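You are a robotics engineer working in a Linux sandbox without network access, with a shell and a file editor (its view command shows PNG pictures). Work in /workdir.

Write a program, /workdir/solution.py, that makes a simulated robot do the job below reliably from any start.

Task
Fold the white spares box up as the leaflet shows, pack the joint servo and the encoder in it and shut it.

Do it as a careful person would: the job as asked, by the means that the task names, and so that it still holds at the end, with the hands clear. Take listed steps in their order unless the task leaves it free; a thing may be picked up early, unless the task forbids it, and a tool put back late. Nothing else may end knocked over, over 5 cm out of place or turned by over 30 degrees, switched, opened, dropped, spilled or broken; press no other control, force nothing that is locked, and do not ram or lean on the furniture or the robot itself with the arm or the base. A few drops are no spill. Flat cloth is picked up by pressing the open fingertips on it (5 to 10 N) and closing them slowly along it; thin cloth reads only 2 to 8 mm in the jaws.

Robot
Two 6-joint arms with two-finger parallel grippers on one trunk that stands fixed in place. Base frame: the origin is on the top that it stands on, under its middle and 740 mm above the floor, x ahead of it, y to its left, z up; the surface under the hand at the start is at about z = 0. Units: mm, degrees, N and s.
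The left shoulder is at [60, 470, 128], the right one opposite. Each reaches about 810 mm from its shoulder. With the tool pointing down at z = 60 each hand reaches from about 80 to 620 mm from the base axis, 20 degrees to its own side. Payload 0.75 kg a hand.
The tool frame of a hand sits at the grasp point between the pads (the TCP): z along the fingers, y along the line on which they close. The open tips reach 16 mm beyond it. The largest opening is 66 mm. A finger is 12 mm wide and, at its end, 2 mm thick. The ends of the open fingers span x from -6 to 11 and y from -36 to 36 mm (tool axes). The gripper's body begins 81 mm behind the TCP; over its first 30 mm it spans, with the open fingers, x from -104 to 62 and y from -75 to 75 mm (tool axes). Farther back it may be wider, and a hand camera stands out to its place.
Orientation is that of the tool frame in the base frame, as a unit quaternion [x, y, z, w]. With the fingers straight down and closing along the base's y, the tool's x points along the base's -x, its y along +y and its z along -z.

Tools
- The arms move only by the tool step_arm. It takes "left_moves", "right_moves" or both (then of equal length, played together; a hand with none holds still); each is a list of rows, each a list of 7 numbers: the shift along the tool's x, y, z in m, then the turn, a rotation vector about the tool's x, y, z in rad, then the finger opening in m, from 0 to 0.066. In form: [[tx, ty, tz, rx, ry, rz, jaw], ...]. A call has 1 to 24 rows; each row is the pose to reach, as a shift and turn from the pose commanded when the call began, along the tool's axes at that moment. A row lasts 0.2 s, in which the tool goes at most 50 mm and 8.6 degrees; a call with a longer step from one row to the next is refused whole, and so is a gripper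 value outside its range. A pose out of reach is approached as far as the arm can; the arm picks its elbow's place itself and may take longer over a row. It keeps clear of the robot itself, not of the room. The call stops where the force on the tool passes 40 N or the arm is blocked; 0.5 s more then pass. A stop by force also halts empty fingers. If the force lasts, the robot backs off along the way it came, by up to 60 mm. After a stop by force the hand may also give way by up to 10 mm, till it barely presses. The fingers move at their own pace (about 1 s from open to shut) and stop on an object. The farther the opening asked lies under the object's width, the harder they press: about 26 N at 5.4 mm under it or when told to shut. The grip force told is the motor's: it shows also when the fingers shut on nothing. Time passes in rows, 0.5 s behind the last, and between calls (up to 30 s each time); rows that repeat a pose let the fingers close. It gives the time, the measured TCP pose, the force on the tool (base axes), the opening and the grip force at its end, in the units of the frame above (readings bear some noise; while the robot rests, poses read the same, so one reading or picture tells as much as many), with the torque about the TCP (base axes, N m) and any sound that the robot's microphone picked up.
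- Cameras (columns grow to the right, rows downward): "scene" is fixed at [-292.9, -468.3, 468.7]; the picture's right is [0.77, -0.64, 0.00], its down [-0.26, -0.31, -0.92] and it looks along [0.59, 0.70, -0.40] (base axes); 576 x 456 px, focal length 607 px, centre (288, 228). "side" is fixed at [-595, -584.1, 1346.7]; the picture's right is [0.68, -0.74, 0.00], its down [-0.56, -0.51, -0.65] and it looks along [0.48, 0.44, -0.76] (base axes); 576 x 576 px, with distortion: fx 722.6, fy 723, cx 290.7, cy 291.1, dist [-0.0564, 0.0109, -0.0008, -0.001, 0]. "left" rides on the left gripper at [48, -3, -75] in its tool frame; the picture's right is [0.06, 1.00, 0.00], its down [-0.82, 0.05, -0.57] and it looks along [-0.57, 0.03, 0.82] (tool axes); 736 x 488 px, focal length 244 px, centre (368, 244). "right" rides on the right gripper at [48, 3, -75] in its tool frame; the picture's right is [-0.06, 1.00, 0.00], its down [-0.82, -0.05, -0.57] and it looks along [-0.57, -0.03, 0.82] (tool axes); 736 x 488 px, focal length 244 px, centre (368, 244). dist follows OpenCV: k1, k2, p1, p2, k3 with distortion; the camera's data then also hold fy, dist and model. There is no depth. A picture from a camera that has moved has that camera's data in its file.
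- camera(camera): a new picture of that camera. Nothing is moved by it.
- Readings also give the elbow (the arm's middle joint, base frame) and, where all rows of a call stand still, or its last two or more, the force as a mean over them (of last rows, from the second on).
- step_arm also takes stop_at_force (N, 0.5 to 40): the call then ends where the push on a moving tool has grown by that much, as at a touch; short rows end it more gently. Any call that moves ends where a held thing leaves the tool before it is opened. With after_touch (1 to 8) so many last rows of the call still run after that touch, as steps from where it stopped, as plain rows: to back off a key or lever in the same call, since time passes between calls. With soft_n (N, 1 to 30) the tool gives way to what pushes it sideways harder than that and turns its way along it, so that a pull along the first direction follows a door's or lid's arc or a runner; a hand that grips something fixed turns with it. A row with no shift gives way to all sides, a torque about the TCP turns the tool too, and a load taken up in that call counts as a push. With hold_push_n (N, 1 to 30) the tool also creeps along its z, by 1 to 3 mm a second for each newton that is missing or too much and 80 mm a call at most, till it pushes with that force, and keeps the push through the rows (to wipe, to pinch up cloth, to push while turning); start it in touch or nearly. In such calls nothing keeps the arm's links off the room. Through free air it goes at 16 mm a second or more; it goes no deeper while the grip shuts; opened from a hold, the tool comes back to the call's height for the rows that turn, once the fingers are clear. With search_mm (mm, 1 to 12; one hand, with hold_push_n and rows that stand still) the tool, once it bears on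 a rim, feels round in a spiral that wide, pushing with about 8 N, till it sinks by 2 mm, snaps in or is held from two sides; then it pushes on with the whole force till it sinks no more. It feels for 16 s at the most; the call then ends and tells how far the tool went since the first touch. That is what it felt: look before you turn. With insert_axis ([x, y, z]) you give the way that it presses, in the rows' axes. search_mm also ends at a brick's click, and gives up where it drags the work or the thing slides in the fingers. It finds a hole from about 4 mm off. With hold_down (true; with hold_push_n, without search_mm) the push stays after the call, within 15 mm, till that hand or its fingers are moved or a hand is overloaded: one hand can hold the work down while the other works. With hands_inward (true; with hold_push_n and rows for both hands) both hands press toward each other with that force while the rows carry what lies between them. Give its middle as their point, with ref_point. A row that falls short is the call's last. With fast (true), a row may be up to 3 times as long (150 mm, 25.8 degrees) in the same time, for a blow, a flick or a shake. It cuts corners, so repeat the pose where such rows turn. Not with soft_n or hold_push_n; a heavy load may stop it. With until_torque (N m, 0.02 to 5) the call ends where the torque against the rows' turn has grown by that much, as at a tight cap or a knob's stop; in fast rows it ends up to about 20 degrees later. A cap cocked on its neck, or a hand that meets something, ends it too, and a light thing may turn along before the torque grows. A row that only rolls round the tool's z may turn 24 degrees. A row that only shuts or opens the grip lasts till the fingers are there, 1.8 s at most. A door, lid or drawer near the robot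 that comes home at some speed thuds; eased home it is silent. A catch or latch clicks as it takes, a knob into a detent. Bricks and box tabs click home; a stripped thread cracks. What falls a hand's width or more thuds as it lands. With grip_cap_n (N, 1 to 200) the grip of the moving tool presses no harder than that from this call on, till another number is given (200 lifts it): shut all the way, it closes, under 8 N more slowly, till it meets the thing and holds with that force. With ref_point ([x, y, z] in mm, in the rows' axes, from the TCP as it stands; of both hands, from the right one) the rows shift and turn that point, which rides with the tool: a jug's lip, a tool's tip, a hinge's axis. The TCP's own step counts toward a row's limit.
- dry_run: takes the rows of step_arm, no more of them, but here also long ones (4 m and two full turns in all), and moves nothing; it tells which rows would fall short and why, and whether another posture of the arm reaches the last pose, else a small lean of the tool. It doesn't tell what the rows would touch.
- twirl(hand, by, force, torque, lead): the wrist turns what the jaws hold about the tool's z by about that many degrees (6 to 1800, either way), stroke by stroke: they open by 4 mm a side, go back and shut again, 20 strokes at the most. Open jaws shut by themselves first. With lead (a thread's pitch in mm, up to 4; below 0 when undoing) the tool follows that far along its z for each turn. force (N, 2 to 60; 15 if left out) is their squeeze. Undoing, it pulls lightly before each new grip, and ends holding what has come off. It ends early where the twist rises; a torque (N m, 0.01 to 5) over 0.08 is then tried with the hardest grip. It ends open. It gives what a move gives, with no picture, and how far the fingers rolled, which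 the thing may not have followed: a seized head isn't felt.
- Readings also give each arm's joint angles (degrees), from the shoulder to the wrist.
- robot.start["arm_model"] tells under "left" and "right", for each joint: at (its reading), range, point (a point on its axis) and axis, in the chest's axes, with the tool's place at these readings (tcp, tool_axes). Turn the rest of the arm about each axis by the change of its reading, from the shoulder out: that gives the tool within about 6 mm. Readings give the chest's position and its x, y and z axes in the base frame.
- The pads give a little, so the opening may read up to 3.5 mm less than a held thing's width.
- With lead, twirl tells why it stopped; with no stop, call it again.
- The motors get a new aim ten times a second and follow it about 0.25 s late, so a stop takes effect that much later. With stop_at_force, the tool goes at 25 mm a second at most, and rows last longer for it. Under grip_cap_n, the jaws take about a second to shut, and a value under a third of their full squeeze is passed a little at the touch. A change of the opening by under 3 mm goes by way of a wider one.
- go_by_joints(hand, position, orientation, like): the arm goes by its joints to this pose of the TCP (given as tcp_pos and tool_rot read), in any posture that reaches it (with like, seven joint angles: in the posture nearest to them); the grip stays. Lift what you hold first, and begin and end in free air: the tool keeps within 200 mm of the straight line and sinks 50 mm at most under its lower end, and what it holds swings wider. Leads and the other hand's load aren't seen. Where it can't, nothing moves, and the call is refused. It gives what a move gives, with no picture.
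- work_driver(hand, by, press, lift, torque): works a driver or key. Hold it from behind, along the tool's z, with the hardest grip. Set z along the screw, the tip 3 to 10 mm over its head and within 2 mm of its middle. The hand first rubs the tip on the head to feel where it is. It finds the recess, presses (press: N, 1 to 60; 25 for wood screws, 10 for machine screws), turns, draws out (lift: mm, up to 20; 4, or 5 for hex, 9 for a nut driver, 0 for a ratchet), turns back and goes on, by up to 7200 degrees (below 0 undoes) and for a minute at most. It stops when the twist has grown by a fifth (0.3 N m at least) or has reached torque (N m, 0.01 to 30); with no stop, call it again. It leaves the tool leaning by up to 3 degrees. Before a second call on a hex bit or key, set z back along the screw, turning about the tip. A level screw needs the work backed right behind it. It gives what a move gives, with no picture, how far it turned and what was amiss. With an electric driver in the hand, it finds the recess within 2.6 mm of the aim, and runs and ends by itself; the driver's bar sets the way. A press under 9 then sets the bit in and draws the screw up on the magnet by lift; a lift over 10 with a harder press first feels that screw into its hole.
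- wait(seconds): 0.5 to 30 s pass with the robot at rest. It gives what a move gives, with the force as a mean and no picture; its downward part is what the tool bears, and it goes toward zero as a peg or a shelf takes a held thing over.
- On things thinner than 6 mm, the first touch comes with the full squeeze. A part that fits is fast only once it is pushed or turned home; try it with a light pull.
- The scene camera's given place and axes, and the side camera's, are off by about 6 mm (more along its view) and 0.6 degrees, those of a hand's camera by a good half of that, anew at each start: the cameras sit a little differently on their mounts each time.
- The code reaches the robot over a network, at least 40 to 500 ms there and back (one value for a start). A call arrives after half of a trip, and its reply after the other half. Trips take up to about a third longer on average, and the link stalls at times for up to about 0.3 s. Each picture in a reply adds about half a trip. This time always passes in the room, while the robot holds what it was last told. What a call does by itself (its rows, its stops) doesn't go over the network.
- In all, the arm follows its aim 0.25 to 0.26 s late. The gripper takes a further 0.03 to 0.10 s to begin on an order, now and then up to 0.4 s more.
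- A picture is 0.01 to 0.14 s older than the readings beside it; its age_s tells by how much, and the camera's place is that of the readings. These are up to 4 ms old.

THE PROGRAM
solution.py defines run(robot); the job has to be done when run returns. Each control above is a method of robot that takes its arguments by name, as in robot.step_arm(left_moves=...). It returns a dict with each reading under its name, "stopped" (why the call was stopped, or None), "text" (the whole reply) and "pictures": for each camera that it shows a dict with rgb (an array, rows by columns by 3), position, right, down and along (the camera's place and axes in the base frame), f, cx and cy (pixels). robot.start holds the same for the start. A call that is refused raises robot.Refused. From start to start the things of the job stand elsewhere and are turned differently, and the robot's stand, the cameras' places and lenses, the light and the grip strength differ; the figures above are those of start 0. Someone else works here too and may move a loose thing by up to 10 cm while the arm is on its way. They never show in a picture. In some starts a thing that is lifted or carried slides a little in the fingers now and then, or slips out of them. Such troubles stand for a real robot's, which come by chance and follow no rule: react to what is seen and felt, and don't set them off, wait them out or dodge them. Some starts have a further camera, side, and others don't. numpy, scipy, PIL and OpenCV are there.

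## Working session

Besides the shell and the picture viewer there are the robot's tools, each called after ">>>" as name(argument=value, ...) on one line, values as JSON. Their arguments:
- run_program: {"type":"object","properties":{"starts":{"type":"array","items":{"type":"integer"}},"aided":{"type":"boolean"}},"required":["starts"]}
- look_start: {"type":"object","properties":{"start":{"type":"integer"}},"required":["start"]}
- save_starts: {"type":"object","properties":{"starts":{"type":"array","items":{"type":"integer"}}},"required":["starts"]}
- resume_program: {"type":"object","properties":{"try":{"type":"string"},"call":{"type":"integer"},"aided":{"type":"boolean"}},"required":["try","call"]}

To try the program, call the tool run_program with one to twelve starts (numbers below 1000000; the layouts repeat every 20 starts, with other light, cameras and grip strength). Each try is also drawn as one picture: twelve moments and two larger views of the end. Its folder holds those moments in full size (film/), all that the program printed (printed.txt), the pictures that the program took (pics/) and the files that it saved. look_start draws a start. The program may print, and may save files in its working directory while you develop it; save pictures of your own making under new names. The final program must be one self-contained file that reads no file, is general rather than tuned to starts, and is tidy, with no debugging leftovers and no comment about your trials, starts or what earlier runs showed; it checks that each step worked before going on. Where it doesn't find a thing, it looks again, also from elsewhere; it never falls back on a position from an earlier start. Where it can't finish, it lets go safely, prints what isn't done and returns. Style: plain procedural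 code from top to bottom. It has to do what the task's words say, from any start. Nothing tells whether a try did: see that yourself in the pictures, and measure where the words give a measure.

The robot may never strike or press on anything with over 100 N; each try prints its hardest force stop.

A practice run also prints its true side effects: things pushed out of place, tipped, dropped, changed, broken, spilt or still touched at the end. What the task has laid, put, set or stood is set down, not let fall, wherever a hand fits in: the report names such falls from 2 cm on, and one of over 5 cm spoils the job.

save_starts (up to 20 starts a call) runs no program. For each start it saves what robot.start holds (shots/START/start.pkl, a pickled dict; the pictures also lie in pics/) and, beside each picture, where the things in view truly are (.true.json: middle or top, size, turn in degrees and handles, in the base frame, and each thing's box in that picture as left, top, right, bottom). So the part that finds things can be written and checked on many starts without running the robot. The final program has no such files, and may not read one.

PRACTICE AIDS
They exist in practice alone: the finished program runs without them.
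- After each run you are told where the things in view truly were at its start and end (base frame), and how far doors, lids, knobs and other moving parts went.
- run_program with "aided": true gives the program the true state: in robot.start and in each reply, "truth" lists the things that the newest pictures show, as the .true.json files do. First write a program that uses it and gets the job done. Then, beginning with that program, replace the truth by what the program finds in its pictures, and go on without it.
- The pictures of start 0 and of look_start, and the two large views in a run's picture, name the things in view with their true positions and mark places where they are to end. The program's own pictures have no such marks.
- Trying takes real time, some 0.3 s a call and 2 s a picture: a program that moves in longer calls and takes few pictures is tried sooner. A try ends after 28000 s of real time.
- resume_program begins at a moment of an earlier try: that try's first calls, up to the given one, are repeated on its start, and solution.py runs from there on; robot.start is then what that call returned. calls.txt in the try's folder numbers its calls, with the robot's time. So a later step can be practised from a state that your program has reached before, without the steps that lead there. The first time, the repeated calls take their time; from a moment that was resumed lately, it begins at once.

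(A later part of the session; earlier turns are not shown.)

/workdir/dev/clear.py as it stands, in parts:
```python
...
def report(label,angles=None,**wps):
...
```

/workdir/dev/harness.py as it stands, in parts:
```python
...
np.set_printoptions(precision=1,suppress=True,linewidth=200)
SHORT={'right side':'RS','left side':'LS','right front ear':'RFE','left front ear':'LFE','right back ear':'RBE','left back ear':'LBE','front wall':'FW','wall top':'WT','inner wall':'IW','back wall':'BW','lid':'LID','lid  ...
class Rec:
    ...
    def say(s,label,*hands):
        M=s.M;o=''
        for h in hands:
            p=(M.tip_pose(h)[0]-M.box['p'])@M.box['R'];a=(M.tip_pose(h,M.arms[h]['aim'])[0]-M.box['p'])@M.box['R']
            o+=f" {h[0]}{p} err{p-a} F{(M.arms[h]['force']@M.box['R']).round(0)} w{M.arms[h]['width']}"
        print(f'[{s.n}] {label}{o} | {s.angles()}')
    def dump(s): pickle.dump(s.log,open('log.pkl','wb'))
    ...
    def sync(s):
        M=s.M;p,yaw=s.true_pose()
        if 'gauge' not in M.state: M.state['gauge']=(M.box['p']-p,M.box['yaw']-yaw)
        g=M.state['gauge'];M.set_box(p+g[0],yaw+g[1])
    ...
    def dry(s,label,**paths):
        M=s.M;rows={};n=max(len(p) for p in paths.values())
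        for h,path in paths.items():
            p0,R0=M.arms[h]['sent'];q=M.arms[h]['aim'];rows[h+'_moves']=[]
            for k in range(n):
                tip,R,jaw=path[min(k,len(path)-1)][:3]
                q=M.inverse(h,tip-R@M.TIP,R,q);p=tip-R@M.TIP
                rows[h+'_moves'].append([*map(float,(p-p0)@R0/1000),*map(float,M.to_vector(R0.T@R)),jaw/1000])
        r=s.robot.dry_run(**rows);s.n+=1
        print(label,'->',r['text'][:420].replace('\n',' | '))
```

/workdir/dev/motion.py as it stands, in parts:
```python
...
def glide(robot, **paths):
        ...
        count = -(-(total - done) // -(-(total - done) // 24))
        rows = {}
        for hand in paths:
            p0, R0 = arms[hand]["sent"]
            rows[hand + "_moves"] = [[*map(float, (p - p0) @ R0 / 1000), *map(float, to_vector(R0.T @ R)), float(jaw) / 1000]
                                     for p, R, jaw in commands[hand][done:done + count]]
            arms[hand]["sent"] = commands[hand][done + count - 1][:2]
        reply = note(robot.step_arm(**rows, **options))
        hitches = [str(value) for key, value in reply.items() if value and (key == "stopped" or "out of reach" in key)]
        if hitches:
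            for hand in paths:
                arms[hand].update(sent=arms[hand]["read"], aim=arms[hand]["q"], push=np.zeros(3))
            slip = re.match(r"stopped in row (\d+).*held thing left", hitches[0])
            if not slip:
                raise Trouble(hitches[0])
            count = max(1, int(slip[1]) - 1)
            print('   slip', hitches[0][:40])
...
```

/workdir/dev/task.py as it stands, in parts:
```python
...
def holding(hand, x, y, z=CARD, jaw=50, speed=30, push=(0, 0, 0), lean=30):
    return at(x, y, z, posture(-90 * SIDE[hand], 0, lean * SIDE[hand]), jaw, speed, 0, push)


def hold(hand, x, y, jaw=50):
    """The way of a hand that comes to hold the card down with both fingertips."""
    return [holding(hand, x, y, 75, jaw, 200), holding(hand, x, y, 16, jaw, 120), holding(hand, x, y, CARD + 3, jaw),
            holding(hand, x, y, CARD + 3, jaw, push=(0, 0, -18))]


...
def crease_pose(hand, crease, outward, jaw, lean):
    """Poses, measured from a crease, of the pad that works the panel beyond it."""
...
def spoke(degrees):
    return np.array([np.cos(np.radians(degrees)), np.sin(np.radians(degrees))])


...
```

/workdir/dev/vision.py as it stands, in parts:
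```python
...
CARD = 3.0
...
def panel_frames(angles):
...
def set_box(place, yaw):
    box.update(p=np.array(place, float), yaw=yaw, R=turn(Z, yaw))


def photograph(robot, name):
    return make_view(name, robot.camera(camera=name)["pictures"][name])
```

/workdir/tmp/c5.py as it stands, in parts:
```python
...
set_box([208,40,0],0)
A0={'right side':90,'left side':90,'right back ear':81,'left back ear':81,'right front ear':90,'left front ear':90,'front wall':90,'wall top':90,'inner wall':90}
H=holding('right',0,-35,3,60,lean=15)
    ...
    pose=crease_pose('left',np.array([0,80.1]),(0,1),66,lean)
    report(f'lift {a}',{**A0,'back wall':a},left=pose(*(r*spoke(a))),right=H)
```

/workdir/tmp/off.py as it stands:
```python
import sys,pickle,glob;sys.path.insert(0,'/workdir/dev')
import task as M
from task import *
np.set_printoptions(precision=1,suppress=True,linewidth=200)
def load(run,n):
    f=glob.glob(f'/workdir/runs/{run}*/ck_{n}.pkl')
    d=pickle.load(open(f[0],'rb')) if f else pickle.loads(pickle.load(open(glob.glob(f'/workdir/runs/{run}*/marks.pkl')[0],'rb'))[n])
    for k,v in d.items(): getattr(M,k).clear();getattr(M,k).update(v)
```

View /workdir/tmp/m.png

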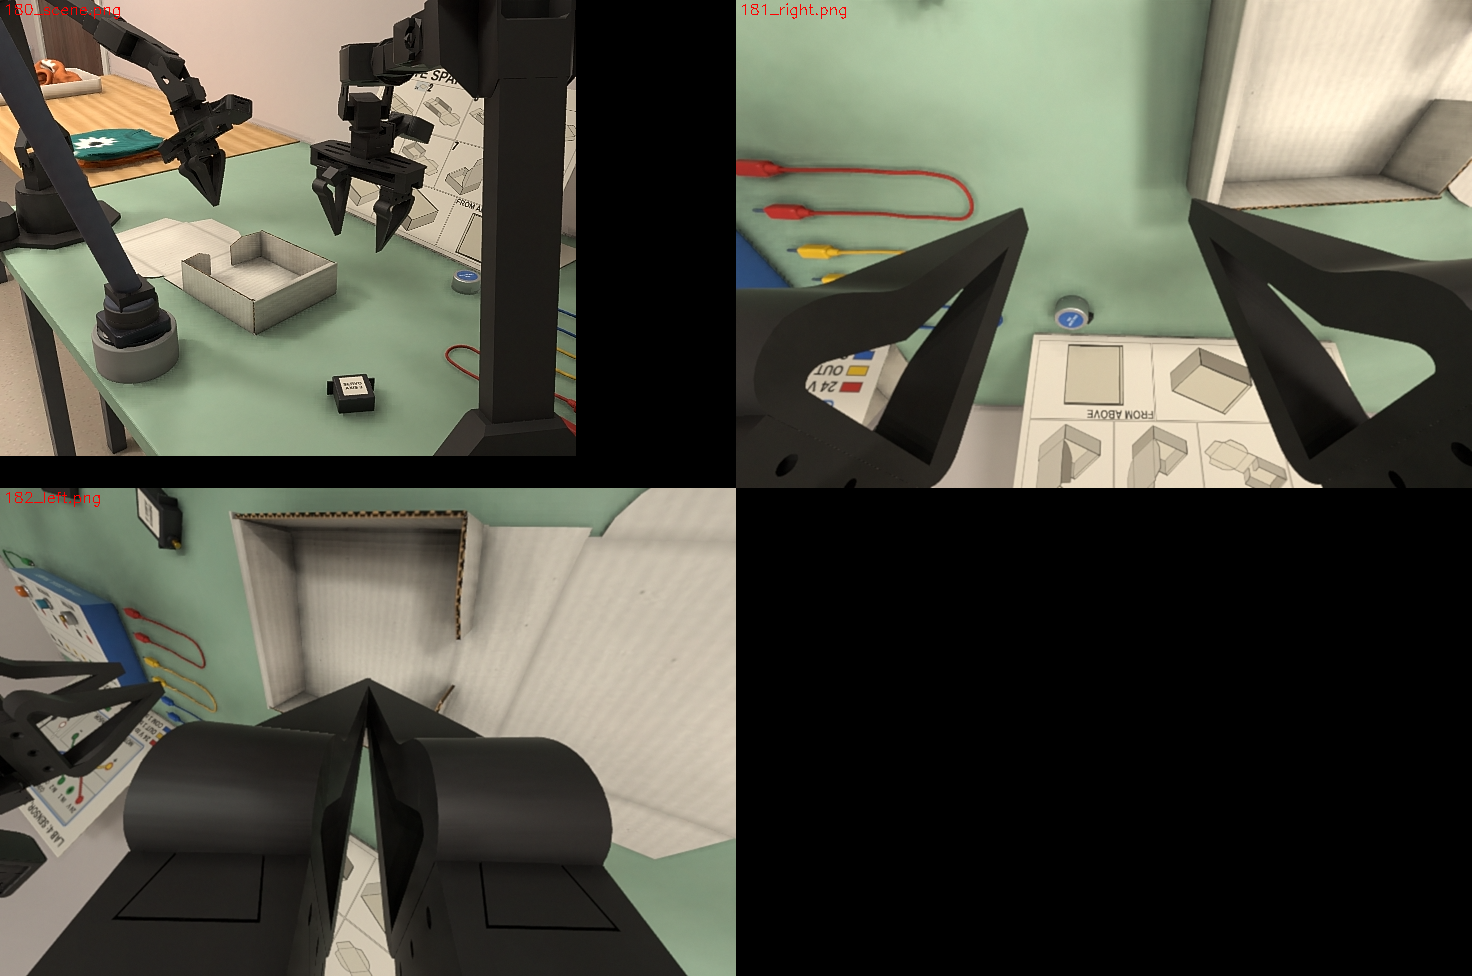

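```bash
cd /workdir
cat >> dev/task.py <<'E'


def on_panel(name, angles, x, y, slant, flip, jaw, speed=60, back=0):
    """A waypoint for fingers astride a panel, at a point of the flat blank, coming from the lid's end with a slant."""
    R, t = panel_frames(angles)[name]
    along = -np.array([*spoke(90 - slant), 0])
    tool = np.c_[np.cross(flip * Z, along), flip * Z, along]
    return at(*(R @ ([x, y, CARD / 2] - back * along) + t), R @ tool, jaw, speed)
E
cat > tmp/c6.py <<'E'
from off import *
load('048',135)
from clear import *
set_box([208,40,0],0)
A0={'right side':90,'left side':90,'right back ear':81,'left back ear':81,'right front ear':90,'left front ear':90,'front wall':90,'wall top':90,'inner wall':90}
H=holding('right',0,-50,3,60,lean=28)
for a,r,lean,jaw in ((0,248,-5,66),(20,241,-5,40),(40,236,5,20),(60,205,30,0),(90,150,30,0)):
    pose=crease_pose('left',np.array([0,80.1]),(0,1),jaw,lean)
    report(f'lift {a}',{**A0,'back wall':a},left=pose(*(r*spoke(a))),right=H)
for sx,name in ((1,'right lid wing'),(-1,'left lid wing')):
  for flip in (sx,):
    for bw,w,back,jaw in ((52,0,50,66),(52,0,0,66),(65,0,0,0),(65,45,0,0),(60,90,0,0),(60,130,0,0),(65,160,0,0),(60,95,50,24)):
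        A={**A0,'back wall':bw,name:w}
        wp=on_panel(name,A,100*sx,246,30*sx,flip,jaw,back=back)
        report(f'{name[0]} {flip} {bw} {w} x{(wp[1][:,0]*10).round()}',A,left=wp,right=H)
E
cd tmp; python c6.py
```

```text
lift 0: l[q [ 36 -14 151   8  43  34] rail-pole 288 zmin 89 leaf 274 cam-lid flap 87 finger-lid 5] r[q [ 69  21 109  21  26 -41] rail-pole 99 zmin 52 leaf 242 cam-front wall 33 finger-wall top 0] rail-d405 226
lift 20: l[q [ 38 -26 141   6  64  38] rail-pole 292 zmin 170 leaf 232 cam-lid flap 86 finger-lid flap 2] r[q [ 69  21 109  21  26 -41] rail-pole 99 zmin 52 leaf 242 cam-front wall 33 finger-wall top 0] rail-d405 217
lift 40: l[q [ 51 -19 122  -1  83  54] rail-pole 273 zmin 237 leaf 198 cam-lid flap 83 finger-lid flap 1] r[q [ 69  21 109  21  26 -41] rail-pole 99 zmin 52 leaf 242 cam-front wall 33 finger-wall top 0] rail-d405 183
lift 60: l[q [ 66   6  95 -10 109  67] rail-pole 210 zmin 224 leaf 197 cam-lid flap 70 finger-lid flap 1] r[q [ 69  21 109  21  26 -41] rail-pole 99 zmin 52 leaf 242 cam-front wall 33 finger-wall top 0] rail-d405 87
lift 90: l[q [ 71  26  71  -8 114  71] cam-pole 156 zmin 197 leaf 211 rail-lid flap 17 finger-lid 1] r[q [ 69  21 109  21  26 -41] rail-pole 99 zmin 52 leaf 242 cam-front wall 33 finger-wall top 0] rail-d405 4
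r 1 52 0 x[ 9. -3. -4.]: l[q NO finger-pole 366 zmin 179 leaf 337 d405-lid flap 115 finger-right lid wing 46] r[q [ 69  21 109  21  26 -41] rail-pole 99 zmin 52 leaf 242 cam-front wall 33 finger-wall top 0] finger-d405 205
r 1 52 0 x[ 9. -3. -4.]: l[q NO finger-pole 325 zmin 145 leaf 329 d405-lid flap 65 finger-right lid wing 33] r[q [ 69  21 109  21  26 -41] rail-pole 99 zmin 52 leaf 242 cam-front wall 33 finger-wall top 0] finger-d405 167
r 1 65 0 x[ 9. -2. -5.]: l[q NO finger-pole 322 zmin 185 leaf 313 d405-lid flap 65 finger-right lid wing 0] r[q [ 69  21 109  21  26 -41] rail-pole 99 zmin 52 leaf 242 cam-front wall 33 finger-wall top 0] finger-d405 160
r 1 65 45 x[ 6. -8. -2.]: l[q [ 41  14  85  18  97 173] finger-pole 308 zmin 225 leaf 284 d405-lid flap 63 finger-right lid wing 0] r[q [ 69  21 109  21  26 -41] rail-pole 99 zmin 52 leaf 242 cam-front wall 33 finger-wall top 0] rail-d405 130
r 1 60 90 x[  0. -10.   0.]: l[q [ 51   2  99   2  82 144] rail-pole 262 zmin 247 leaf 224 d405-lid flap 57 finger-right lid wing 0] r[q [ 69  21 109  21  26 -41] rail-pole 99 zmin 52 leaf 242 cam-front wall 33 finger-wall top 0] cam-d405 110
r 1 60 130 x[-6. -8. -1.]: l[q [ 62 -10 115 -14  64 124] cam-pole 230 zmin 221 leaf 187 rail-lid flap 13 finger-right lid wing 0] r[q [ 69  21 109  21  26 -41] rail-pole 99 zmin 52 leaf 242 cam-front wall 33 finger-wall top 0] cam-d405 115
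r 1 65 160 x[-8. -5. -3.]: l[q [ 67 -16 124 -25  54 109] cam-pole 217 zmin 203 leaf 178 rail-lid flap 1 finger-right lid wing 0] r[q [ 69  21 109  21  26 -41] rail-pole 99 zmin 52 leaf 242 cam-front wall 33 finger-wall top 0] rail-d405 124
r 1 60 95 x[ -1. -10.  -0.]: l[q [ 53  -1  92   0  89 141] rail-pole 272 zmin 296 leaf 190 rail-lid flap 97 finger-right lid wing 35] r[q [ 69  21 109  21  26 -41] rail-pole 99 zmin 52 leaf 242 cam-front wall 33 finger-wall top 0] cam-d405 137
l -1 52 0 x[-9. -3. -4.]: l[q [127 -42 147 -47  76 153] finger-pole 207 zmin 179 leaf 13 d405-lid flap 115 finger-left lid wing 46] r[q [ 69  21 109  21  26 -41] rail-pole 99 zmin 52 leaf 242 cam-front wall 33 finger-wall top 0] finger-d405 205
l -1 52 0 x[-9. -3. -4.]: l[q [112 -36 151 -51  59 152] finger-pole 184 zmin 145 leaf 56 d405-lid flap 65 finger-left lid wing 33] r[q [ 69  21 109  21  26 -41] rail-pole 99 zmin 52 leaf 242 cam-front wall 33 finger-wall top 0] finger-d405 167
l -1 65 0 x[-9. -2. -5.]: l[q [105 -25 135 -39  64 131] rail-pole 151 zmin 185 leaf 35 d405-lid flap 65 finger-left lid wing 0] r[q [ 69  21 109  21  26 -41] rail-pole 99 zmin 52 leaf 242 cam-front wall 33 finger-wall top 0] finger-d405 160
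l -1 65 45 x[-6. -8. -2.]: l[q [ 92 -12 116 -20  78 149] cam-pole 128 zmin 225 leaf 39 d405-lid flap 63 finger-left lid wing 0] r[q [ 69  21 109  21  26 -41] rail-pole 99 zmin 52 leaf 242 cam-front wall 33 finger-wall top 0] rail-d405 130
l -1 60 90 x[ -0. -10.   0.]: l[q [ 74 -10 112   2  81 166] rail-pole 166 zmin 247 leaf 80 d405-lid flap 57 finger-left lid wing 0] r[q [ 69  21 109  21  26 -41] rail-pole 99 zmin 52 leaf 242 cam-front wall 33 finger-wall top 0] cam-d405 110
l -1 60 130 x[ 6. -8. -1.]: l[q NO finger-pole 203 zmin 221 leaf 140 rail-lid flap 13 finger-left lid wing 0] r[q [ 69  21 109  21  26 -41] rail-pole 99 zmin 52 leaf 242 cam-front wall 33 finger-wall top 0] cam-d405 115
l -1 65 160 x[ 8. -5. -3.]: l[q NO finger-pole 207 zmin 203 leaf 157 rail-lid flap 1 finger-left lid wing 0] r[q [ 69  21 109  21  26 -41] rail-pole 99 zmin 52 leaf 242 cam-front wall 33 finger-wall top 0] rail-d405 124
l -1 60 95 x[  1. -10.  -0.]: l[q [ 71 -11 103   4  91 168] rail-pole 176 zmin 296 leaf 67 rail-lid flap 97 finger-left lid wing 35] r[q [ 69  21 109  21  26 -41] rail-pole 99 zmin 52 leaf 242 cam-front wall 33 finger-wall top 0] cam-d405 137
```

```bash
cd /workdir/tmp; cat > c6.py <<'E'
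from off import *
load('048',135)
from clear import *
set_box([208,40,0],0)
A0={'right side':90,'left side':90,'right back ear':81,'left back ear':81,'right front ear':90,'left front ear':90,'front wall':90,'wall top':90,'inner wall':90}
H=holding('right',0,-50,3,60,lean=28)
import io,contextlib,re
def rep(*a,**k):
    s=io.StringIO()
    with contextlib.redirect_stdout(s): report(*a,**k)
    print(re.sub(r'r\[q.*\] ','| ',s.getvalue().strip()))
for a,r,lean,jaw in ((60,205,20,0),(75,185,20,0),(90,170,15,0),(90,190,25,0)):
    pose=crease_pose('left',np.array([0,80.1]),(0,1),jaw,lean)
    rep(f'lift {a}',{**A0,'back wall':a},left=pose(*(r*spoke(a))),right=H)
    pose=crease_pose('left',np.array([0,80.1]),(0,1),jaw,-lean)
    rep(f'lift {a} -',{**A0,'back wall':a},left=pose(*(r*spoke(a))),right=H)
for sx,name in ((1,'right lid wing'),(-1,'left lid wing')):
  for flip in (-sx,):
    for bw,w,back,jaw in ((52,0,50,66),(52,0,0,66),(65,0,0,0),(65,45,0,0),(60,90,0,0),(60,130,0,0),(65,160,0,0),(60,95,50,24)):
        A={**A0,'back wall':bw,name:w}
        wp=on_panel(name,A,100*sx,248,23*sx,flip,jaw,back=back)
        rep(f'{name[0]} {flip} {bw} {w} x{(wp[1][:,0]*10).round()}',A,left=wp,right=H)
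for bw,lid,f,back,jaw in ((52,0,0,50,66),(52,0,0,0,66),(35,0,0,0,0),(35,0,45,0,0),(35,0,90,0,0),(25,0,90,0,0),(35,0,50,50,30)):
    A={**A0,'back wall':bw,'lid':lid,'lid flap':f,'left lid wing':93,'right lid wing':93}
    rep(f'flap {bw} {f}',A,left=on_panel('lid flap',A,0,297,0,1,jaw,back=back),right=H)
E
python c6.py
```

```text
lift 60: l[q [ 64   0  99  -7 101  66] rail-pole 224 zmin 243 leaf 191 cam-lid flap 64 finger-lid flap 1] | rail-d405 106
lift 60 -: l[q [ 48 -24 123  16  68  46] finger-pole 268 zmin 243 leaf 191 cam-lid flap 51 finger-lid flap 2] | finger-d405 176
lift 75: l[q [ 67   9  87  -6 104  69] cam-pole 197 zmin 244 leaf 190 cam-lid flap 42 finger-lid 1] | rail-d405 60
lift 75 -: l[q [ 55 -15 115  14  66  54] finger-pole 232 zmin 244 leaf 190 cam-lid flap 30 finger-lid 2] | finger-d405 122
lift 90: l[q [ 68  15  80  -3 101  70] cam-pole 177 zmin 244 leaf 192 cam-lid flap 18 finger-lid flap 1] | rail-d405 42
lift 90 -: l[q [ 62  -4 105   9  68  62] cam-pole 201 zmin 244 leaf 192 cam-lid flap 18 finger-lid flap 1] | finger-d405 74
lift 90: l[q [ 70  22  68  -7 116  70] cam-pole 175 zmin 246 leaf 187 cam-lid flap 40 finger-lid flap 1] | rail-d405 45
lift 90 -: l[q [ 59 -10 110  16  62  56] finger-pole 210 zmin 246 leaf 187 cam-lid flap 40 finger-lid flap 1] | finger-d405 80
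r -1 52 0 x[-9.  2.  3.]: l[q [ 14   5 104  42  91   1] finger-pole 363 zmin 187 leaf 382 cam-lid flap 88 finger-right lid wing 48] | finger-d405 205
r -1 52 0 x[-9.  2.  3.]: l[q [ 19   6 111  44  82   0] finger-pole 326 zmin 150 leaf 381 cam-lid flap 39 finger-right lid wing 33] | finger-d405 167
r -1 65 0 x[-9.  2.  4.]: l[q [29  8 99 34 86 20] finger-pole 322 zmin 191 leaf 364 cam-lid flap 39 finger-right lid wing 0] | finger-d405 161
r -1 65 45 x[-7.  8.  1.]: l[q [41 10 90 18 90 -7] finger-pole 309 zmin 230 leaf 298 cam-lid flap 36 finger-right lid wing 0] | rail-d405 136
r -1 60 90 x[-0. 10. -1.]: l[q [ 49  -1 102   6  76 -40] rail-pole 268 zmin 241 leaf 225 cam-lid flap 31 finger-right lid wing 0] | d405-d405 99
r -1 60 130 x[ 6.  8. -0.]: l[q [ 58 -12 117  -6  61 -63] d405-pole 198 zmin 225 leaf 186 rail-lid flap 15 finger-right lid wing 0] | d405-d405 101
r -1 65 160 x[9. 5. 2.]: l[q [ 63 -17 123 -14  53 -82] d405-pole 181 zmin 209 leaf 178 rail-lid flap 7 finger-right lid wing 0] | rail-d405 130
r -1 60 95 x[ 1. 10. -1.]: l[q [ 50  -5  96   5  84 -42] rail-pole 281 zmin 290 leaf 192 cam-lid flap 81 finger-right lid wing 37] | d405-d405 143
l 1 52 0 x[9. 2. 3.]: l[q NO finger-pole 213 zmin 187 leaf 17 cam-lid flap 88 finger-left lid wing 48] | finger-d405 205
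l 1 52 0 x[9. 2. 3.]: l[q NO finger-pole 185 zmin 150 leaf 55 cam-lid flap 39 finger-left lid wing 33] | finger-d405 167
l 1 65 0 x[9. 2. 4.]: l[q NO rail-pole 156 zmin 191 leaf 35 cam-lid flap 39 finger-left lid wing 1] | finger-d405 161
l 1 65 45 x[7. 8. 1.]: l[q [ 90 -15 118 -15  72 -34] d405-pole 83 zmin 230 leaf 38 cam-lid flap 36 finger-left lid wing 1] | rail-d405 136
l 1 60 90 x[ 0. 10. -1.]: l[q [ 73 -14 116   4  74 -15] d405-pole 152 zmin 241 leaf 81 cam-lid flap 31 finger-left lid wing 1] | d405-d405 99
l 1 60 130 x[-6.  8. -0.]: l[q [ 57 -12 116  21  77   1] finger-pole 204 zmin 225 leaf 141 rail-lid flap 15 finger-left lid wing 1] | d405-d405 101
l 1 65 160 x[-9.  5.  2.]: l[q [ 50 -10 116  30  79  20] finger-pole 208 zmin 209 leaf 203 rail-lid flap 7 finger-lid flap 1] | rail-d405 130
l 1 60 95 x[-1. 10. -1.]: l[q [ 70 -16 108   6  84 -14] d405-pole 182 zmin 290 leaf 64 cam-lid flap 81 finger-left lid wing 37] | d405-d405 143
flap 52 0: l[q NO finger-pole 311 zmin 242 leaf 132 cam-lid flap 114 finger-lid flap 42] | finger-d405 225
flap 52 0: l[q NO finger-pole 276 zmin 203 leaf 152 cam-lid flap 64 finger-lid flap 33] | finger-d405 184
flap 35 0: l[q [ -3 -31 155  61  75 152] finger-pole 321 zmin 120 leaf 187 cam-lid flap 64 finger-lid flap 1] | finger-d405 252
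flap 35 45: l[q NO rail-pole 285 zmin 215 leaf 159 cam-lid flap 64 finger-lid flap 1] | rail-d405 204
flap 35 90: l[q NO d405-pole 184 zmin 166 leaf 172 cam-lid flap 64 finger-lid flap 1] | rail-d405 103
flap 25 90: l[q NO d405-pole 217 zmin 157 leaf 181 cam-lid flap 64 finger-lid flap 1] | rail-d405 132
flap 35 50: l[q NO d405-pole 285 zmin 268 leaf 132 cam-lid flap 114 finger-lid flap 30] | rail-d405 219
```

```bash
cd /workdir; sed -i 's/        q=solve(h,wp\[0\],wp\[1\],inverse(h.*/        q=inverse(h,wp[0]-wp[1]@TIP,wp[1],arms[h]["aim"]);q[5]=(q[5]+180)%360-180;q=solve(h,wp[0],wp[1],q)/' dev/clear.py; sed -i 's/297,0,1,jaw/297,0,-1,jaw/' tmp/c6.py; (cd tmp; python c6.py | tail -15 | cut -c1-150)
cat > solution.py <<'E'
import sys; sys.path.insert(0,'/workdir/dev')
import task as M
from task import *
from harness import Rec
def run(robot):
    robot=Rec(robot,M); robot.load('048',135); robot.sync()
    c,u,width=np.array([0,80.1]),(0,1),241.4
    H=lambda z,speed=30,push=(0,0,0),y=-42:holding('right',0,y,z,60,speed,push,22)
    pose=crease_pose('left',c,u,40,-5)
    glide(robot,left=[pose(width+8,90,speed=200)],right=[H(90,150)])
    glide(robot,right=[H(16,100),H(6),H(6,push=(0,0,-18))],left=[pose(width+8,14,speed=120)]);robot.say('hold','right','left')
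    glide(robot,left=[pose(width+8,0,speed=30),pose(width+8,0,(0,-8))])
    glide(robot,left=[pose(width,0,(-8,-4),15)]);robot.say('pull','left')
    for a in (4,10,20,32):
        glide(robot,left=[pose(*(width*spoke(a)),-(7-a/8)*spoke(a)+1.5*spoke(a+90),40)]);robot.say(str(a),'left')
    for a,r,lean in ((45,230,0),(60,205,5),(75,185,0),(88,175,-8),(96,175,-8)):
        pose=crease_pose('left',c,u,40,lean)
        glide(robot,left=[pose(*(r*spoke(a)),speed=60)]);robot.say(str(a),'left')
    robot.wait(seconds=4)
    glide(robot,left=[pose(*(r*spoke(a)),speed=80) for a,r in ((80,185),(62,215),(50,235),(52,275))]);robot.say('rest','left','right')
    photograph(robot,'scene')
    robot.dump()
E
```

```text
l 1 52 0 x[9. 2. 3.]: l[q [120 -48 147 -41  69 -37] finger-pole 213 zmin 187 leaf 17 cam-lid flap 88 finger-left lid wing 48] | finger-d405 205
l 1 52 0 x[9. 2. 3.]: l[q [106 -40 151 -44  51 -39] finger-pole 185 zmin 150 leaf 55 cam-lid flap 39 finger-left lid wing 33] | finger-d405 167
l 1 65 0 x[9. 2. 4.]: l[q [100 -28 135 -31  59 -58] rail-pole 156 zmin 191 leaf 35 cam-lid flap 39 finger-left lid wing 1] | finger-d405 161
l 1 65 45 x[7. 8. 1.]: l[q [ 90 -15 118 -15  72 -34] d405-pole 83 zmin 230 leaf 38 cam-lid flap 36 finger-left lid wing 1] | rail-d405 136
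l 1 60 90 x[ 0. 10. -1.]: l[q [ 73 -14 116   4  74 -15] d405-pole 152 zmin 241 leaf 81 cam-lid flap 31 finger-left lid wing 1] | d405-d405 99
l 1 60 130 x[-6.  8. -0.]: l[q [ 57 -12 116  21  77   1] finger-pole 204 zmin 225 leaf 141 rail-lid flap 15 finger-left lid wing 1] | d405-d405 101
l 1 65 160 x[-9.  5.  2.]: l[q [ 50 -10 116  30  79  20] finger-pole 208 zmin 209 leaf 203 rail-lid flap 7 finger-lid flap 1] | rail-d405 130
l 1 60 95 x[-1. 10. -1.]: l[q [ 70 -16 108   6  84 -14] d405-pole 182 zmin 290 leaf 64 cam-lid flap 81 finger-left lid wing 37] | d405-d405 143
flap 52 0: l[q [ 18 -38 132  39  77  14] finger-pole 311 zmin 242 leaf 185 cam-lid flap 114 finger-lid flap 42] | finger-d405 225
flap 52 0: l[q [ 28 -34 137  39  64  16] finger-pole 276 zmin 203 leaf 205 cam-lid flap 64 finger-lid flap 33] | finger-d405 184
flap 35 0: l[q [ -3 -29 154  61  74 -29] finger-pole 321 zmin 120 leaf 243 cam-lid flap 64 finger-lid flap 1] | finger-d405 252
flap 35 45: l[q [ 43 -26 132  10  70  42] rail-pole 288 zmin 215 leaf 209 cam-lid flap 64 finger-lid flap 1] | rail-d405 204
flap 35 90: l[q [ 63   3 110 -13 101  67] rail-pole 212 zmin 166 leaf 224 cam-lid flap 64 finger-lid flap 1] | rail-d405 103
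flap 25 90: l[q [ 59  -4 121 -10  87  65] rail-pole 229 zmin 157 leaf 233 cam-lid flap 64 finger-lid flap 1] | rail-d405 132
flap 35 50: l[q [ 45 -26 121   5  83  47] rail-pole 301 zmin 268 leaf 182 cam-lid flap 114 finger-lid flap 30] | rail-d405 219
```

>>> resume_program(try="048_start11", call=135, aided=true)

```text
start 11: the program crashed; ended at 354 s after 2 calls; force stops 0; side effects: none; picture: runs/049_start11/film.png
truly, at the start (base frame, mm): white spares box middle [225.0, 24.0, 2.0], turned 18.0 degrees; joint servo middle [158.0, -214.0, 10.0], turned -31.0 degrees; white spares box inside top [225.0, 25.0, 3.0], turned 18.0 degrees; encoder middle [461.0, -129.0, 10.0], turned -26.0 degrees; white spares box right side middle [322.0, 55.0, 2.0], turned to -0.0 degrees (shut 90.0, open 0.0); white spares box right front ear middle [354.0, -48.0, 2.0], turned to -0.0 degrees (shut 90.0, open 0.0); white spares box right back ear middle [289.0, 155.0, 2.0], turned to 0.0 degrees (shut 90.0, open 0.0); white spares box front wall middle [258.0, -77.0, 2.0], turned to -0.0 degrees (shut 90.0, open 0.0); white spares box wall top middle [266.0, -104.0, 2.0], turned to -0.0 degrees (shut 90.0, open 0.0); white spares box back wall middle [193.0, 125.0, 2.0], turned to -0.0 degrees (shut 90.0, open 0.0); white spares box inner wall middle [275.0, -130.0, 2.0], turned to 0.0 degrees (shut 90.0, open 0.0); leaflet middle [607.0, 26.0, 133.0], turned -90.0 degrees; red patch lead middle [317.0, -291.0, 3.0]; white spares box left side middle [129.0, -7.0, 2.0], turned to -0.0 degrees (shut 90.0, open 0.0); white spares box right lid wing middle [248.0, 252.0, 2.0], turned to 0.0 degrees (shut 90.0, open 0.0); white spares box left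 front ear middle [162.0, -109.0, 2.0], turned to -0.0 degrees (shut 90.0, open 0.0)
truly, at the end (base frame, mm): white spares box middle [209.0, 43.0, 2.0], turned 7.0 degrees; joint servo middle [158.0, -214.0, 10.0], turned -31.0 degrees; white spares box inside top [209.0, 45.0, 3.0], turned 7.0 degrees; encoder middle [461.0, -129.0, 10.0], turned -26.0 degrees; white spares box wall top middle [218.0, -35.0, 50.0], turned to 92.8 degrees (shut 90.0, open 0.0); white spares box inner wall middle [217.0, -31.0, 26.0], turned to 86.4 degrees (shut 90.0, open 0.0); white spares box front wall middle [218.0, -38.0, 26.0], turned to 89.4 degrees (shut 90.0, open 0.0); white spares box lid flap middle [174.0, 345.0, 2.0], turned to 0.0 degrees (shut 90.0, open 0.0); white spares box left front ear middle [171.0, -40.0, 26.0], turned to 89.6 degrees (shut 90.0, open 0.0); white spares box right side middle [285.0, 52.0, 26.0], turned to 90.5 degrees (shut 90.0, open 0.0); white spares box left side middle [133.0, 35.0, 26.0], turned to 91.0 degrees (shut 90.0, open 0.0); white spares box lid middle [185.0, 249.0, 2.0], turned to -0.0 degrees (shut 90.0, open 0.0); white spares box right back ear middle [248.0, 131.0, 26.0], turned to 80.5 degrees (shut 90.0, open 0.0); white spares box left back ear middle [151.0, 120.0, 26.0], turned to 80.7 degrees (shut 90.0, open 0.0); white spares box right lid wing middle [275.0, 263.0, 2.0], turned to 0.5 degrees (shut 90.0, open 0.0); white spares box left lid wing middle [94.0, 242.0, 2.0], turned to 0.2 degrees (shut 90.0, open 0.0)
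truly, parts that move: white spares box right side turns from 90 (shut) to 0 (open) degrees: -0 at the start, -0 to 90.6 on the way, 90.5 at the end; white spares box right front ear turns from 90 (shut) to 0 (open) degrees: -0 at the start, -0 to -0 on the way, -0 at the end; white spares box right back ear turns from 90 (shut) to 0 (open) degrees: 0 at the start, 0 to 80.5 on the way, 80.5 at the end; white spares box front wall turns from 90 (shut) to 0 (open) degrees: -0 at the start, -0 to 90 on the way, 89.4 at the end; white spares box wall top turns from 90 (shut) to 0 (open) degrees: -0 at the start, -0 to 92.8 on the way, 92.8 at the end; white spares box back wall turns from 90 (shut) to 0 (open) degrees: -0 at the start, -0 to 0.2 on the way, 0 at the end; white spares box inner wall turns from 90 (shut) to 0 (open) degrees: 0 at the start, 0 to 109.5 on the way, 86.4 at the end; white spares box left side turns from 90 (shut) to 0 (open) degrees: -0 at the start, -0 to 91 on the way, 91 at the end
Traceback (most recent call last):
  File "solution.py", line 11, in run
    glide(robot,right=[H(16,100),H(6),H(6,push=(0,0,-18))],left=[pose(width+8,14,speed=120)]);robot.say('hold','right','left')
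    ~~~~~^^^^^^^^^^^^^^^^^^^^^^^^^^^^^^^^^^^^^^^^^^^^^^^^^^^^^^^^^^^^^^^^^^^^^^^^^^^^^^^^^^^^
  File "/workdir/dev/motion.py", line 202, in glide
    raise Trouble(hitches[0])
motion.Trouble: row 3 (row 3: the arm would meet the robot's body; short by 5.0 mm and 0.0 degrees)
```

```bash
cd /workdir; tail -3 runs/049*/calls.txt | cut -c1-900; ls runs/049*/film; python - <<'E'
import sys;sys.path.insert(0,'/workdir/tmp')
from off import *
print(pickle.load(open(glob.glob('/workdir/runs/048*/log.pkl')[0],'rb'))[-4][3].keys())
E
grep -n "shoulder\|base" /workdir/start0/*.txt | head
```

```text
135 348.5 s step_arm
136 352.6 s step_arm
137 354.2 s step_arm
00_332s.png
01_332s.png
02_332s.png
03_353s.png
04_353s.png
05_353s.png
06_353s.png
07_353s.png
08_353s.png
09_354s.png
10_354s.png
11_354s.png
dict_keys(['stopped', 't', 'left_tcp_pos', 'left_tool_rot', 'left_wrist_force', 'left_ft_torque', 'left_grip_width', 'left_gripper_force', 'left_joint angles', 'left_elbow', 'right_tcp_pos', 'right_tool_rot', 'right_wrist_force', 'right_ft_torque', 'right_grip_width', 'right_gripper_force', 'right_joint angles', 'right_elbow', "left joints allow a turn about the tool's z of", "right joints allow a turn about the tool's z of", 'chest position', 'chest axes', 'truth'])grep: /workdir/start0/*.txt: No such file or directory
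```

View /workdir/runs/049_start11/film.png

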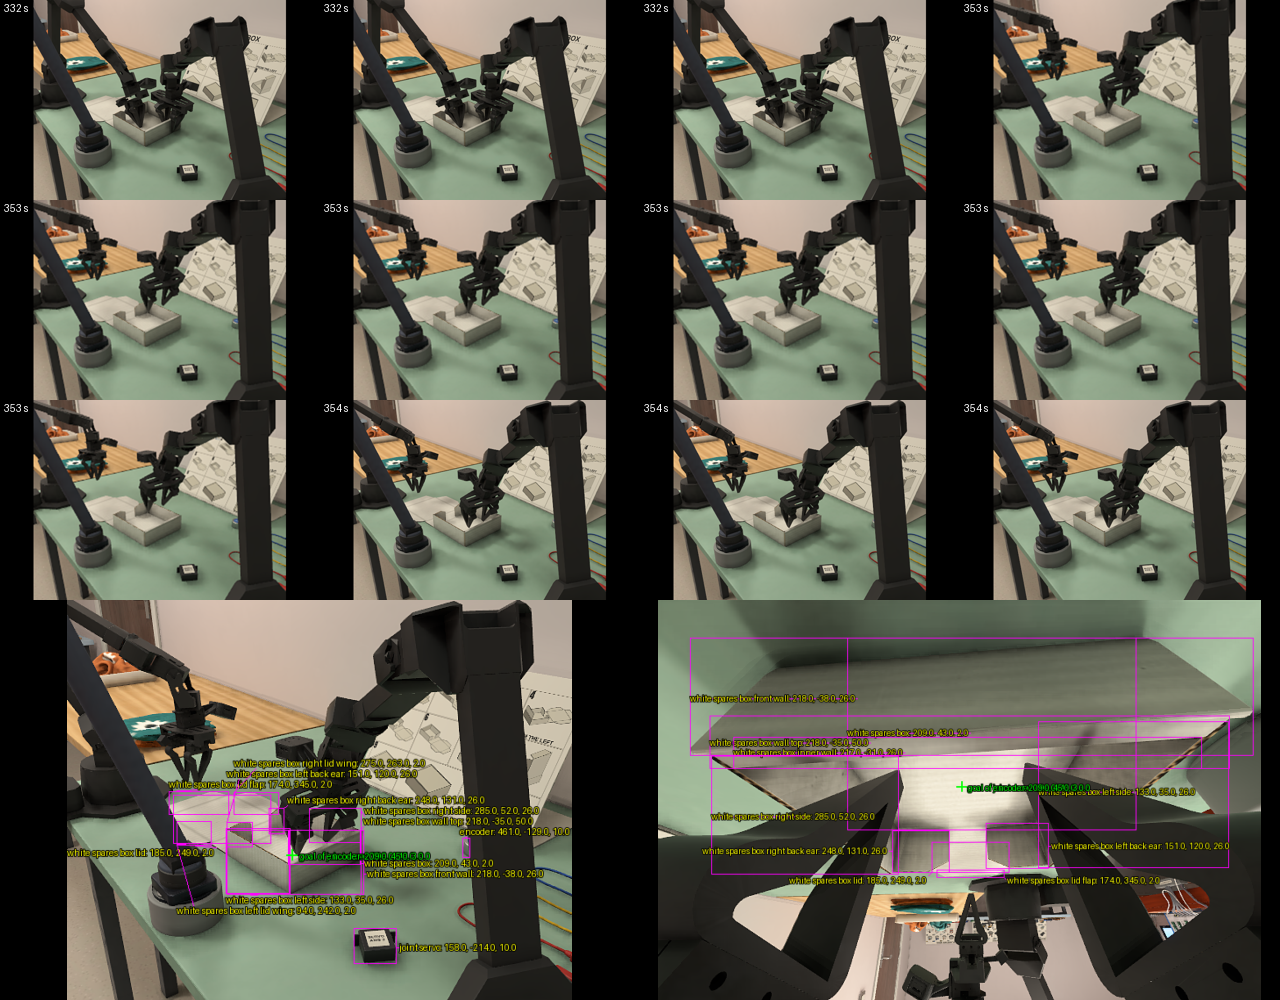

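```bash
cd /workdir; cat > solution.py <<'E'
import sys; sys.path.insert(0,'/workdir/dev')
import task as M
from task import *
from harness import Rec
def run(robot):
    robot=Rec(robot,M); robot.load('048',135); robot.sync()
    c,u,width=np.array([0,80.1]),(0,1),241.4
    for x in (0,25,45):
      for jaw,lean in ((40,-5),(10,-5),(40,-15)):
        for dy in (0,-20,-40,-60):
            pose=crease_pose('left',c+[x,dy],u,jaw,lean)
            wp=pose(width+8,0)
            robot.dry(f'{x} {dy} {jaw} {lean} {wp[0].round()}',left=[pose(width+8,120),pose(width+8,60),pose(width+8,30),wp])
E
sed -i "s/r\['text'\]\[:420\]/r['text'][:150]/" dev/harness.py
```

```text
(no output)
```

>>> resume_program(try="048_start11", call=135, aided=true)

```text
start 11: the program ran to its end; ended at 358 s after 36 calls; force stops 0; side effects: none; picture: runs/050_start11/film.png
truly, at the start (base frame, mm): white spares box middle [225.0, 24.0, 2.0], turned 18.0 degrees; joint servo middle [158.0, -214.0, 10.0], turned -31.0 degrees; white spares box inside top [225.0, 25.0, 3.0], turned 18.0 degrees; encoder middle [461.0, -129.0, 10.0], turned -26.0 degrees; white spares box right side middle [322.0, 55.0, 2.0], turned to -0.0 degrees (shut 90.0, open 0.0); white spares box right front ear middle [354.0, -48.0, 2.0], turned to -0.0 degrees (shut 90.0, open 0.0); white spares box right back ear middle [289.0, 155.0, 2.0], turned to 0.0 degrees (shut 90.0, open 0.0); white spares box front wall middle [258.0, -77.0, 2.0], turned to -0.0 degrees (shut 90.0, open 0.0); white spares box wall top middle [266.0, -104.0, 2.0], turned to -0.0 degrees (shut 90.0, open 0.0); white spares box back wall middle [193.0, 125.0, 2.0], turned to -0.0 degrees (shut 90.0, open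 0.0); white spares box inner wall middle [275.0, -130.0, 2.0], turned to 0.0 degrees (shut 90.0, open 0.0); leaflet middle [607.0, 26.0, 133.0], turned -90.0 degrees; red patch lead middle [317.0, -291.0, 3.0]; white spares box left side middle [129.0, -7.0, 2.0], turned to -0.0 degrees (shut 90.0, open 0.0); white spares box right lid wing middle [248.0, 252.0, 2.0], turned to 0.0 degrees (shut 90.0, open 0.0); white spares box left front ear middle [162.0, -109.0, 2.0], turned to -0.0 degrees (shut 90.0, open 0.0)
truly, at the end (base frame, mm): white spares box middle [209.0, 43.0, 2.0], turned 7.0 degrees; joint servo middle [158.0, -214.0, 10.0], turned -31.0 degrees; white spares box inside top [209.0, 45.0, 3.0], turned 7.0 degrees; encoder middle [461.0, -129.0, 10.0], turned -26.0 degrees; white spares box left back ear middle [151.0, 120.0, 26.0], turned to 80.7 degrees (shut 90.0, open 0.0); white spares box wall top middle [218.0, -35.0, 50.0], turned to 92.8 degrees (shut 90.0, open 0.0); white spares box right back ear middle [248.0, 131.0, 26.0], turned to 80.5 degrees (shut 90.0, open 0.0); white spares box back wall middle [197.0, 149.0, 2.0], turned to 0.0 degrees (shut 90.0, open 0.0); white spares box front wall middle [218.0, -38.0, 26.0], turned to 89.4 degrees (shut 90.0, open 0.0); white spares box inner wall middle [217.0, -31.0, 26.0], turned to 86.4 degrees (shut 90.0, open 0.0); white spares box left side middle [133.0, 35.0, 26.0], turned to 91.0 degrees (shut 90.0, open 0.0); white spares box left front ear middle [171.0, -40.0, 26.0], turned to 89.6 degrees (shut 90.0, open 0.0); white spares box right side middle [285.0, 52.0, 26.0], turned to 90.5 degrees (shut 90.0, open 0.0); white spares box lid middle [185.0, 249.0, 2.0], turned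 to -0.0 degrees (shut 90.0, open 0.0); white spares box left lid wing middle [94.0, 242.0, 2.0], turned to 0.2 degrees (shut 90.0, open 0.0); white spares box right lid wing middle [275.0, 263.0, 2.0], turned to 0.5 degrees (shut 90.0, open 0.0)
truly, parts that move: white spares box right side turns from 90 (shut) to 0 (open) degrees: -0 at the start, -0 to 90.5 on the way, 90.5 at the end; white spares box right front ear turns from 90 (shut) to 0 (open) degrees: -0 at the start, -0 to -0 on the way, -0 at the end; white spares box right back ear turns from 90 (shut) to 0 (open) degrees: 0 at the start, 0 to 80.5 on the way, 80.5 at the end; white spares box front wall turns from 90 (shut) to 0 (open) degrees: -0 at the start, -0 to 89.4 on the way, 89.4 at the end; white spares box wall top turns from 90 (shut) to 0 (open) degrees: -0 at the start, -0 to 92.8 on the way, 92.8 at the end; white spares box back wall turns from 90 (shut) to 0 (open) degrees: -0 at the start, -0 to -0 on the way, 0 at the end; white spares box inner wall turns from 90 (shut) to 0 (open) degrees: 0 at the start, 0 to 86.4 on the way, 86.4 at the end; white spares box left side turns from 90 (shut) to 0 (open) degrees: -0 at the start, -0 to 91 on the way, 91 at the end
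0 0 40 -5 [181. 353.   3.] -> every row is in reach
0 -20 40 -5 [183. 333.   3.] -> every row is in reach
0 -40 40 -5 [185. 313.   3.] -> every row is in reach
0 -60 40 -5 [188. 293.   3.] -> every row is in reach
0 0 10 -5 [180. 368.   2.] -> every row is in reach
0 -20 10 -5 [182. 348.   2.] -> every row is in reach
0 -40 10 -5 [184. 328.   2.] -> every row is in reach
0 -60 10 -5 [186. 308.   2.] -> every row is in reach
0 0 40 -15 [181. 354.   6.] -> left hand would fall short: row 4 (row 4: the arm would meet the robot's body; short by 13.0 mm and 0.0 degrees; no clear posture reaches the last pos
0 -20 40 -15 [183. 334.   6.] -> left hand would fall short: row 4 (row 4: the arm would meet the robot's body; short by 13.0 mm and 0.0 degrees; no clear posture reaches the last pos
0 -40 40 -15 [185. 314.   6.] -> every row is in reach
0 -60 40 -15 [188. 294.   6.] -> every row is in reach
25 0 40 -5 [206. 356.   3.] -> every row is in reach
25 -20 40 -5 [208. 336.   3.] -> every row is in reach
25 -40 40 -5 [210. 316.   3.] -> every row is in reach
25 -60 40 -5 [212. 296.   3.] -> every row is in reach
25 0 10 -5 [204. 371.   2.] -> every row is in reach
25 -20 10 -5 [207. 351.   2.] -> every row is in reach
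25 -40 10 -5 [209. 331.   2.] -> every row is in reach
25 -60 10 -5 [211. 311.   2.] -> every row is in reach
25 0 40 -15 [206. 356.   6.] -> every row is in reach
25 -20 40 -15 [208. 336.   6.] -> every row is in reach
25 -40 40 -15 [210. 316.   6.] -> every row is in reach
25 -60 40 -15 [212. 297.   6.] -> every row is in reach
45 0 40 -5 [226. 358.   3.] -> every row is in reach
45 -20 40 -5 [228. 338.   3.] -> every row is in reach
45 -40 40 -5 [230. 318.   3.] -> every row is in reach
45 -60 40 -5 [232. 298.   3.] -> every row is in reach
45 0 10 -5 [224. 373.   2.] -> every row is in reach
45 -20 10 -5 [226. 353.   2.] -> every row is in reach
45 -40 10 -5 [229. 333.   2.] -> every row is in reach
45 -60 10 -5 [231. 313.   2.] -> every row is in reach
45 0 40 -15 [226. 358.   6.] -> every row is in reach
45 -20 40 -15 [228. 339.   6.] -> every row is in reach
45 -40 40 -15 [230. 319.   6.] -> every row is in reach
45 -60 40 -15 [232. 299.   6.] -> every row is in reach
```

```bash
cd /workdir; cp runs/049*/solution.py solution.py; sed -i 's/c,u,width=np.array(\[0,80.1\])/c,u,width=np.array([35,80.1])/' solution.py; python - <<'E'
import re
s=open('/workdir/dev/motion.py').read()
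s=s.replace('hitches = [str(value) for key, value in reply.items()','hitches = [f"{value} ({key})" for key, value in reply.items()')
open('/workdir/dev/motion.py','w').write(s)
E
```

```text
(no output)
```

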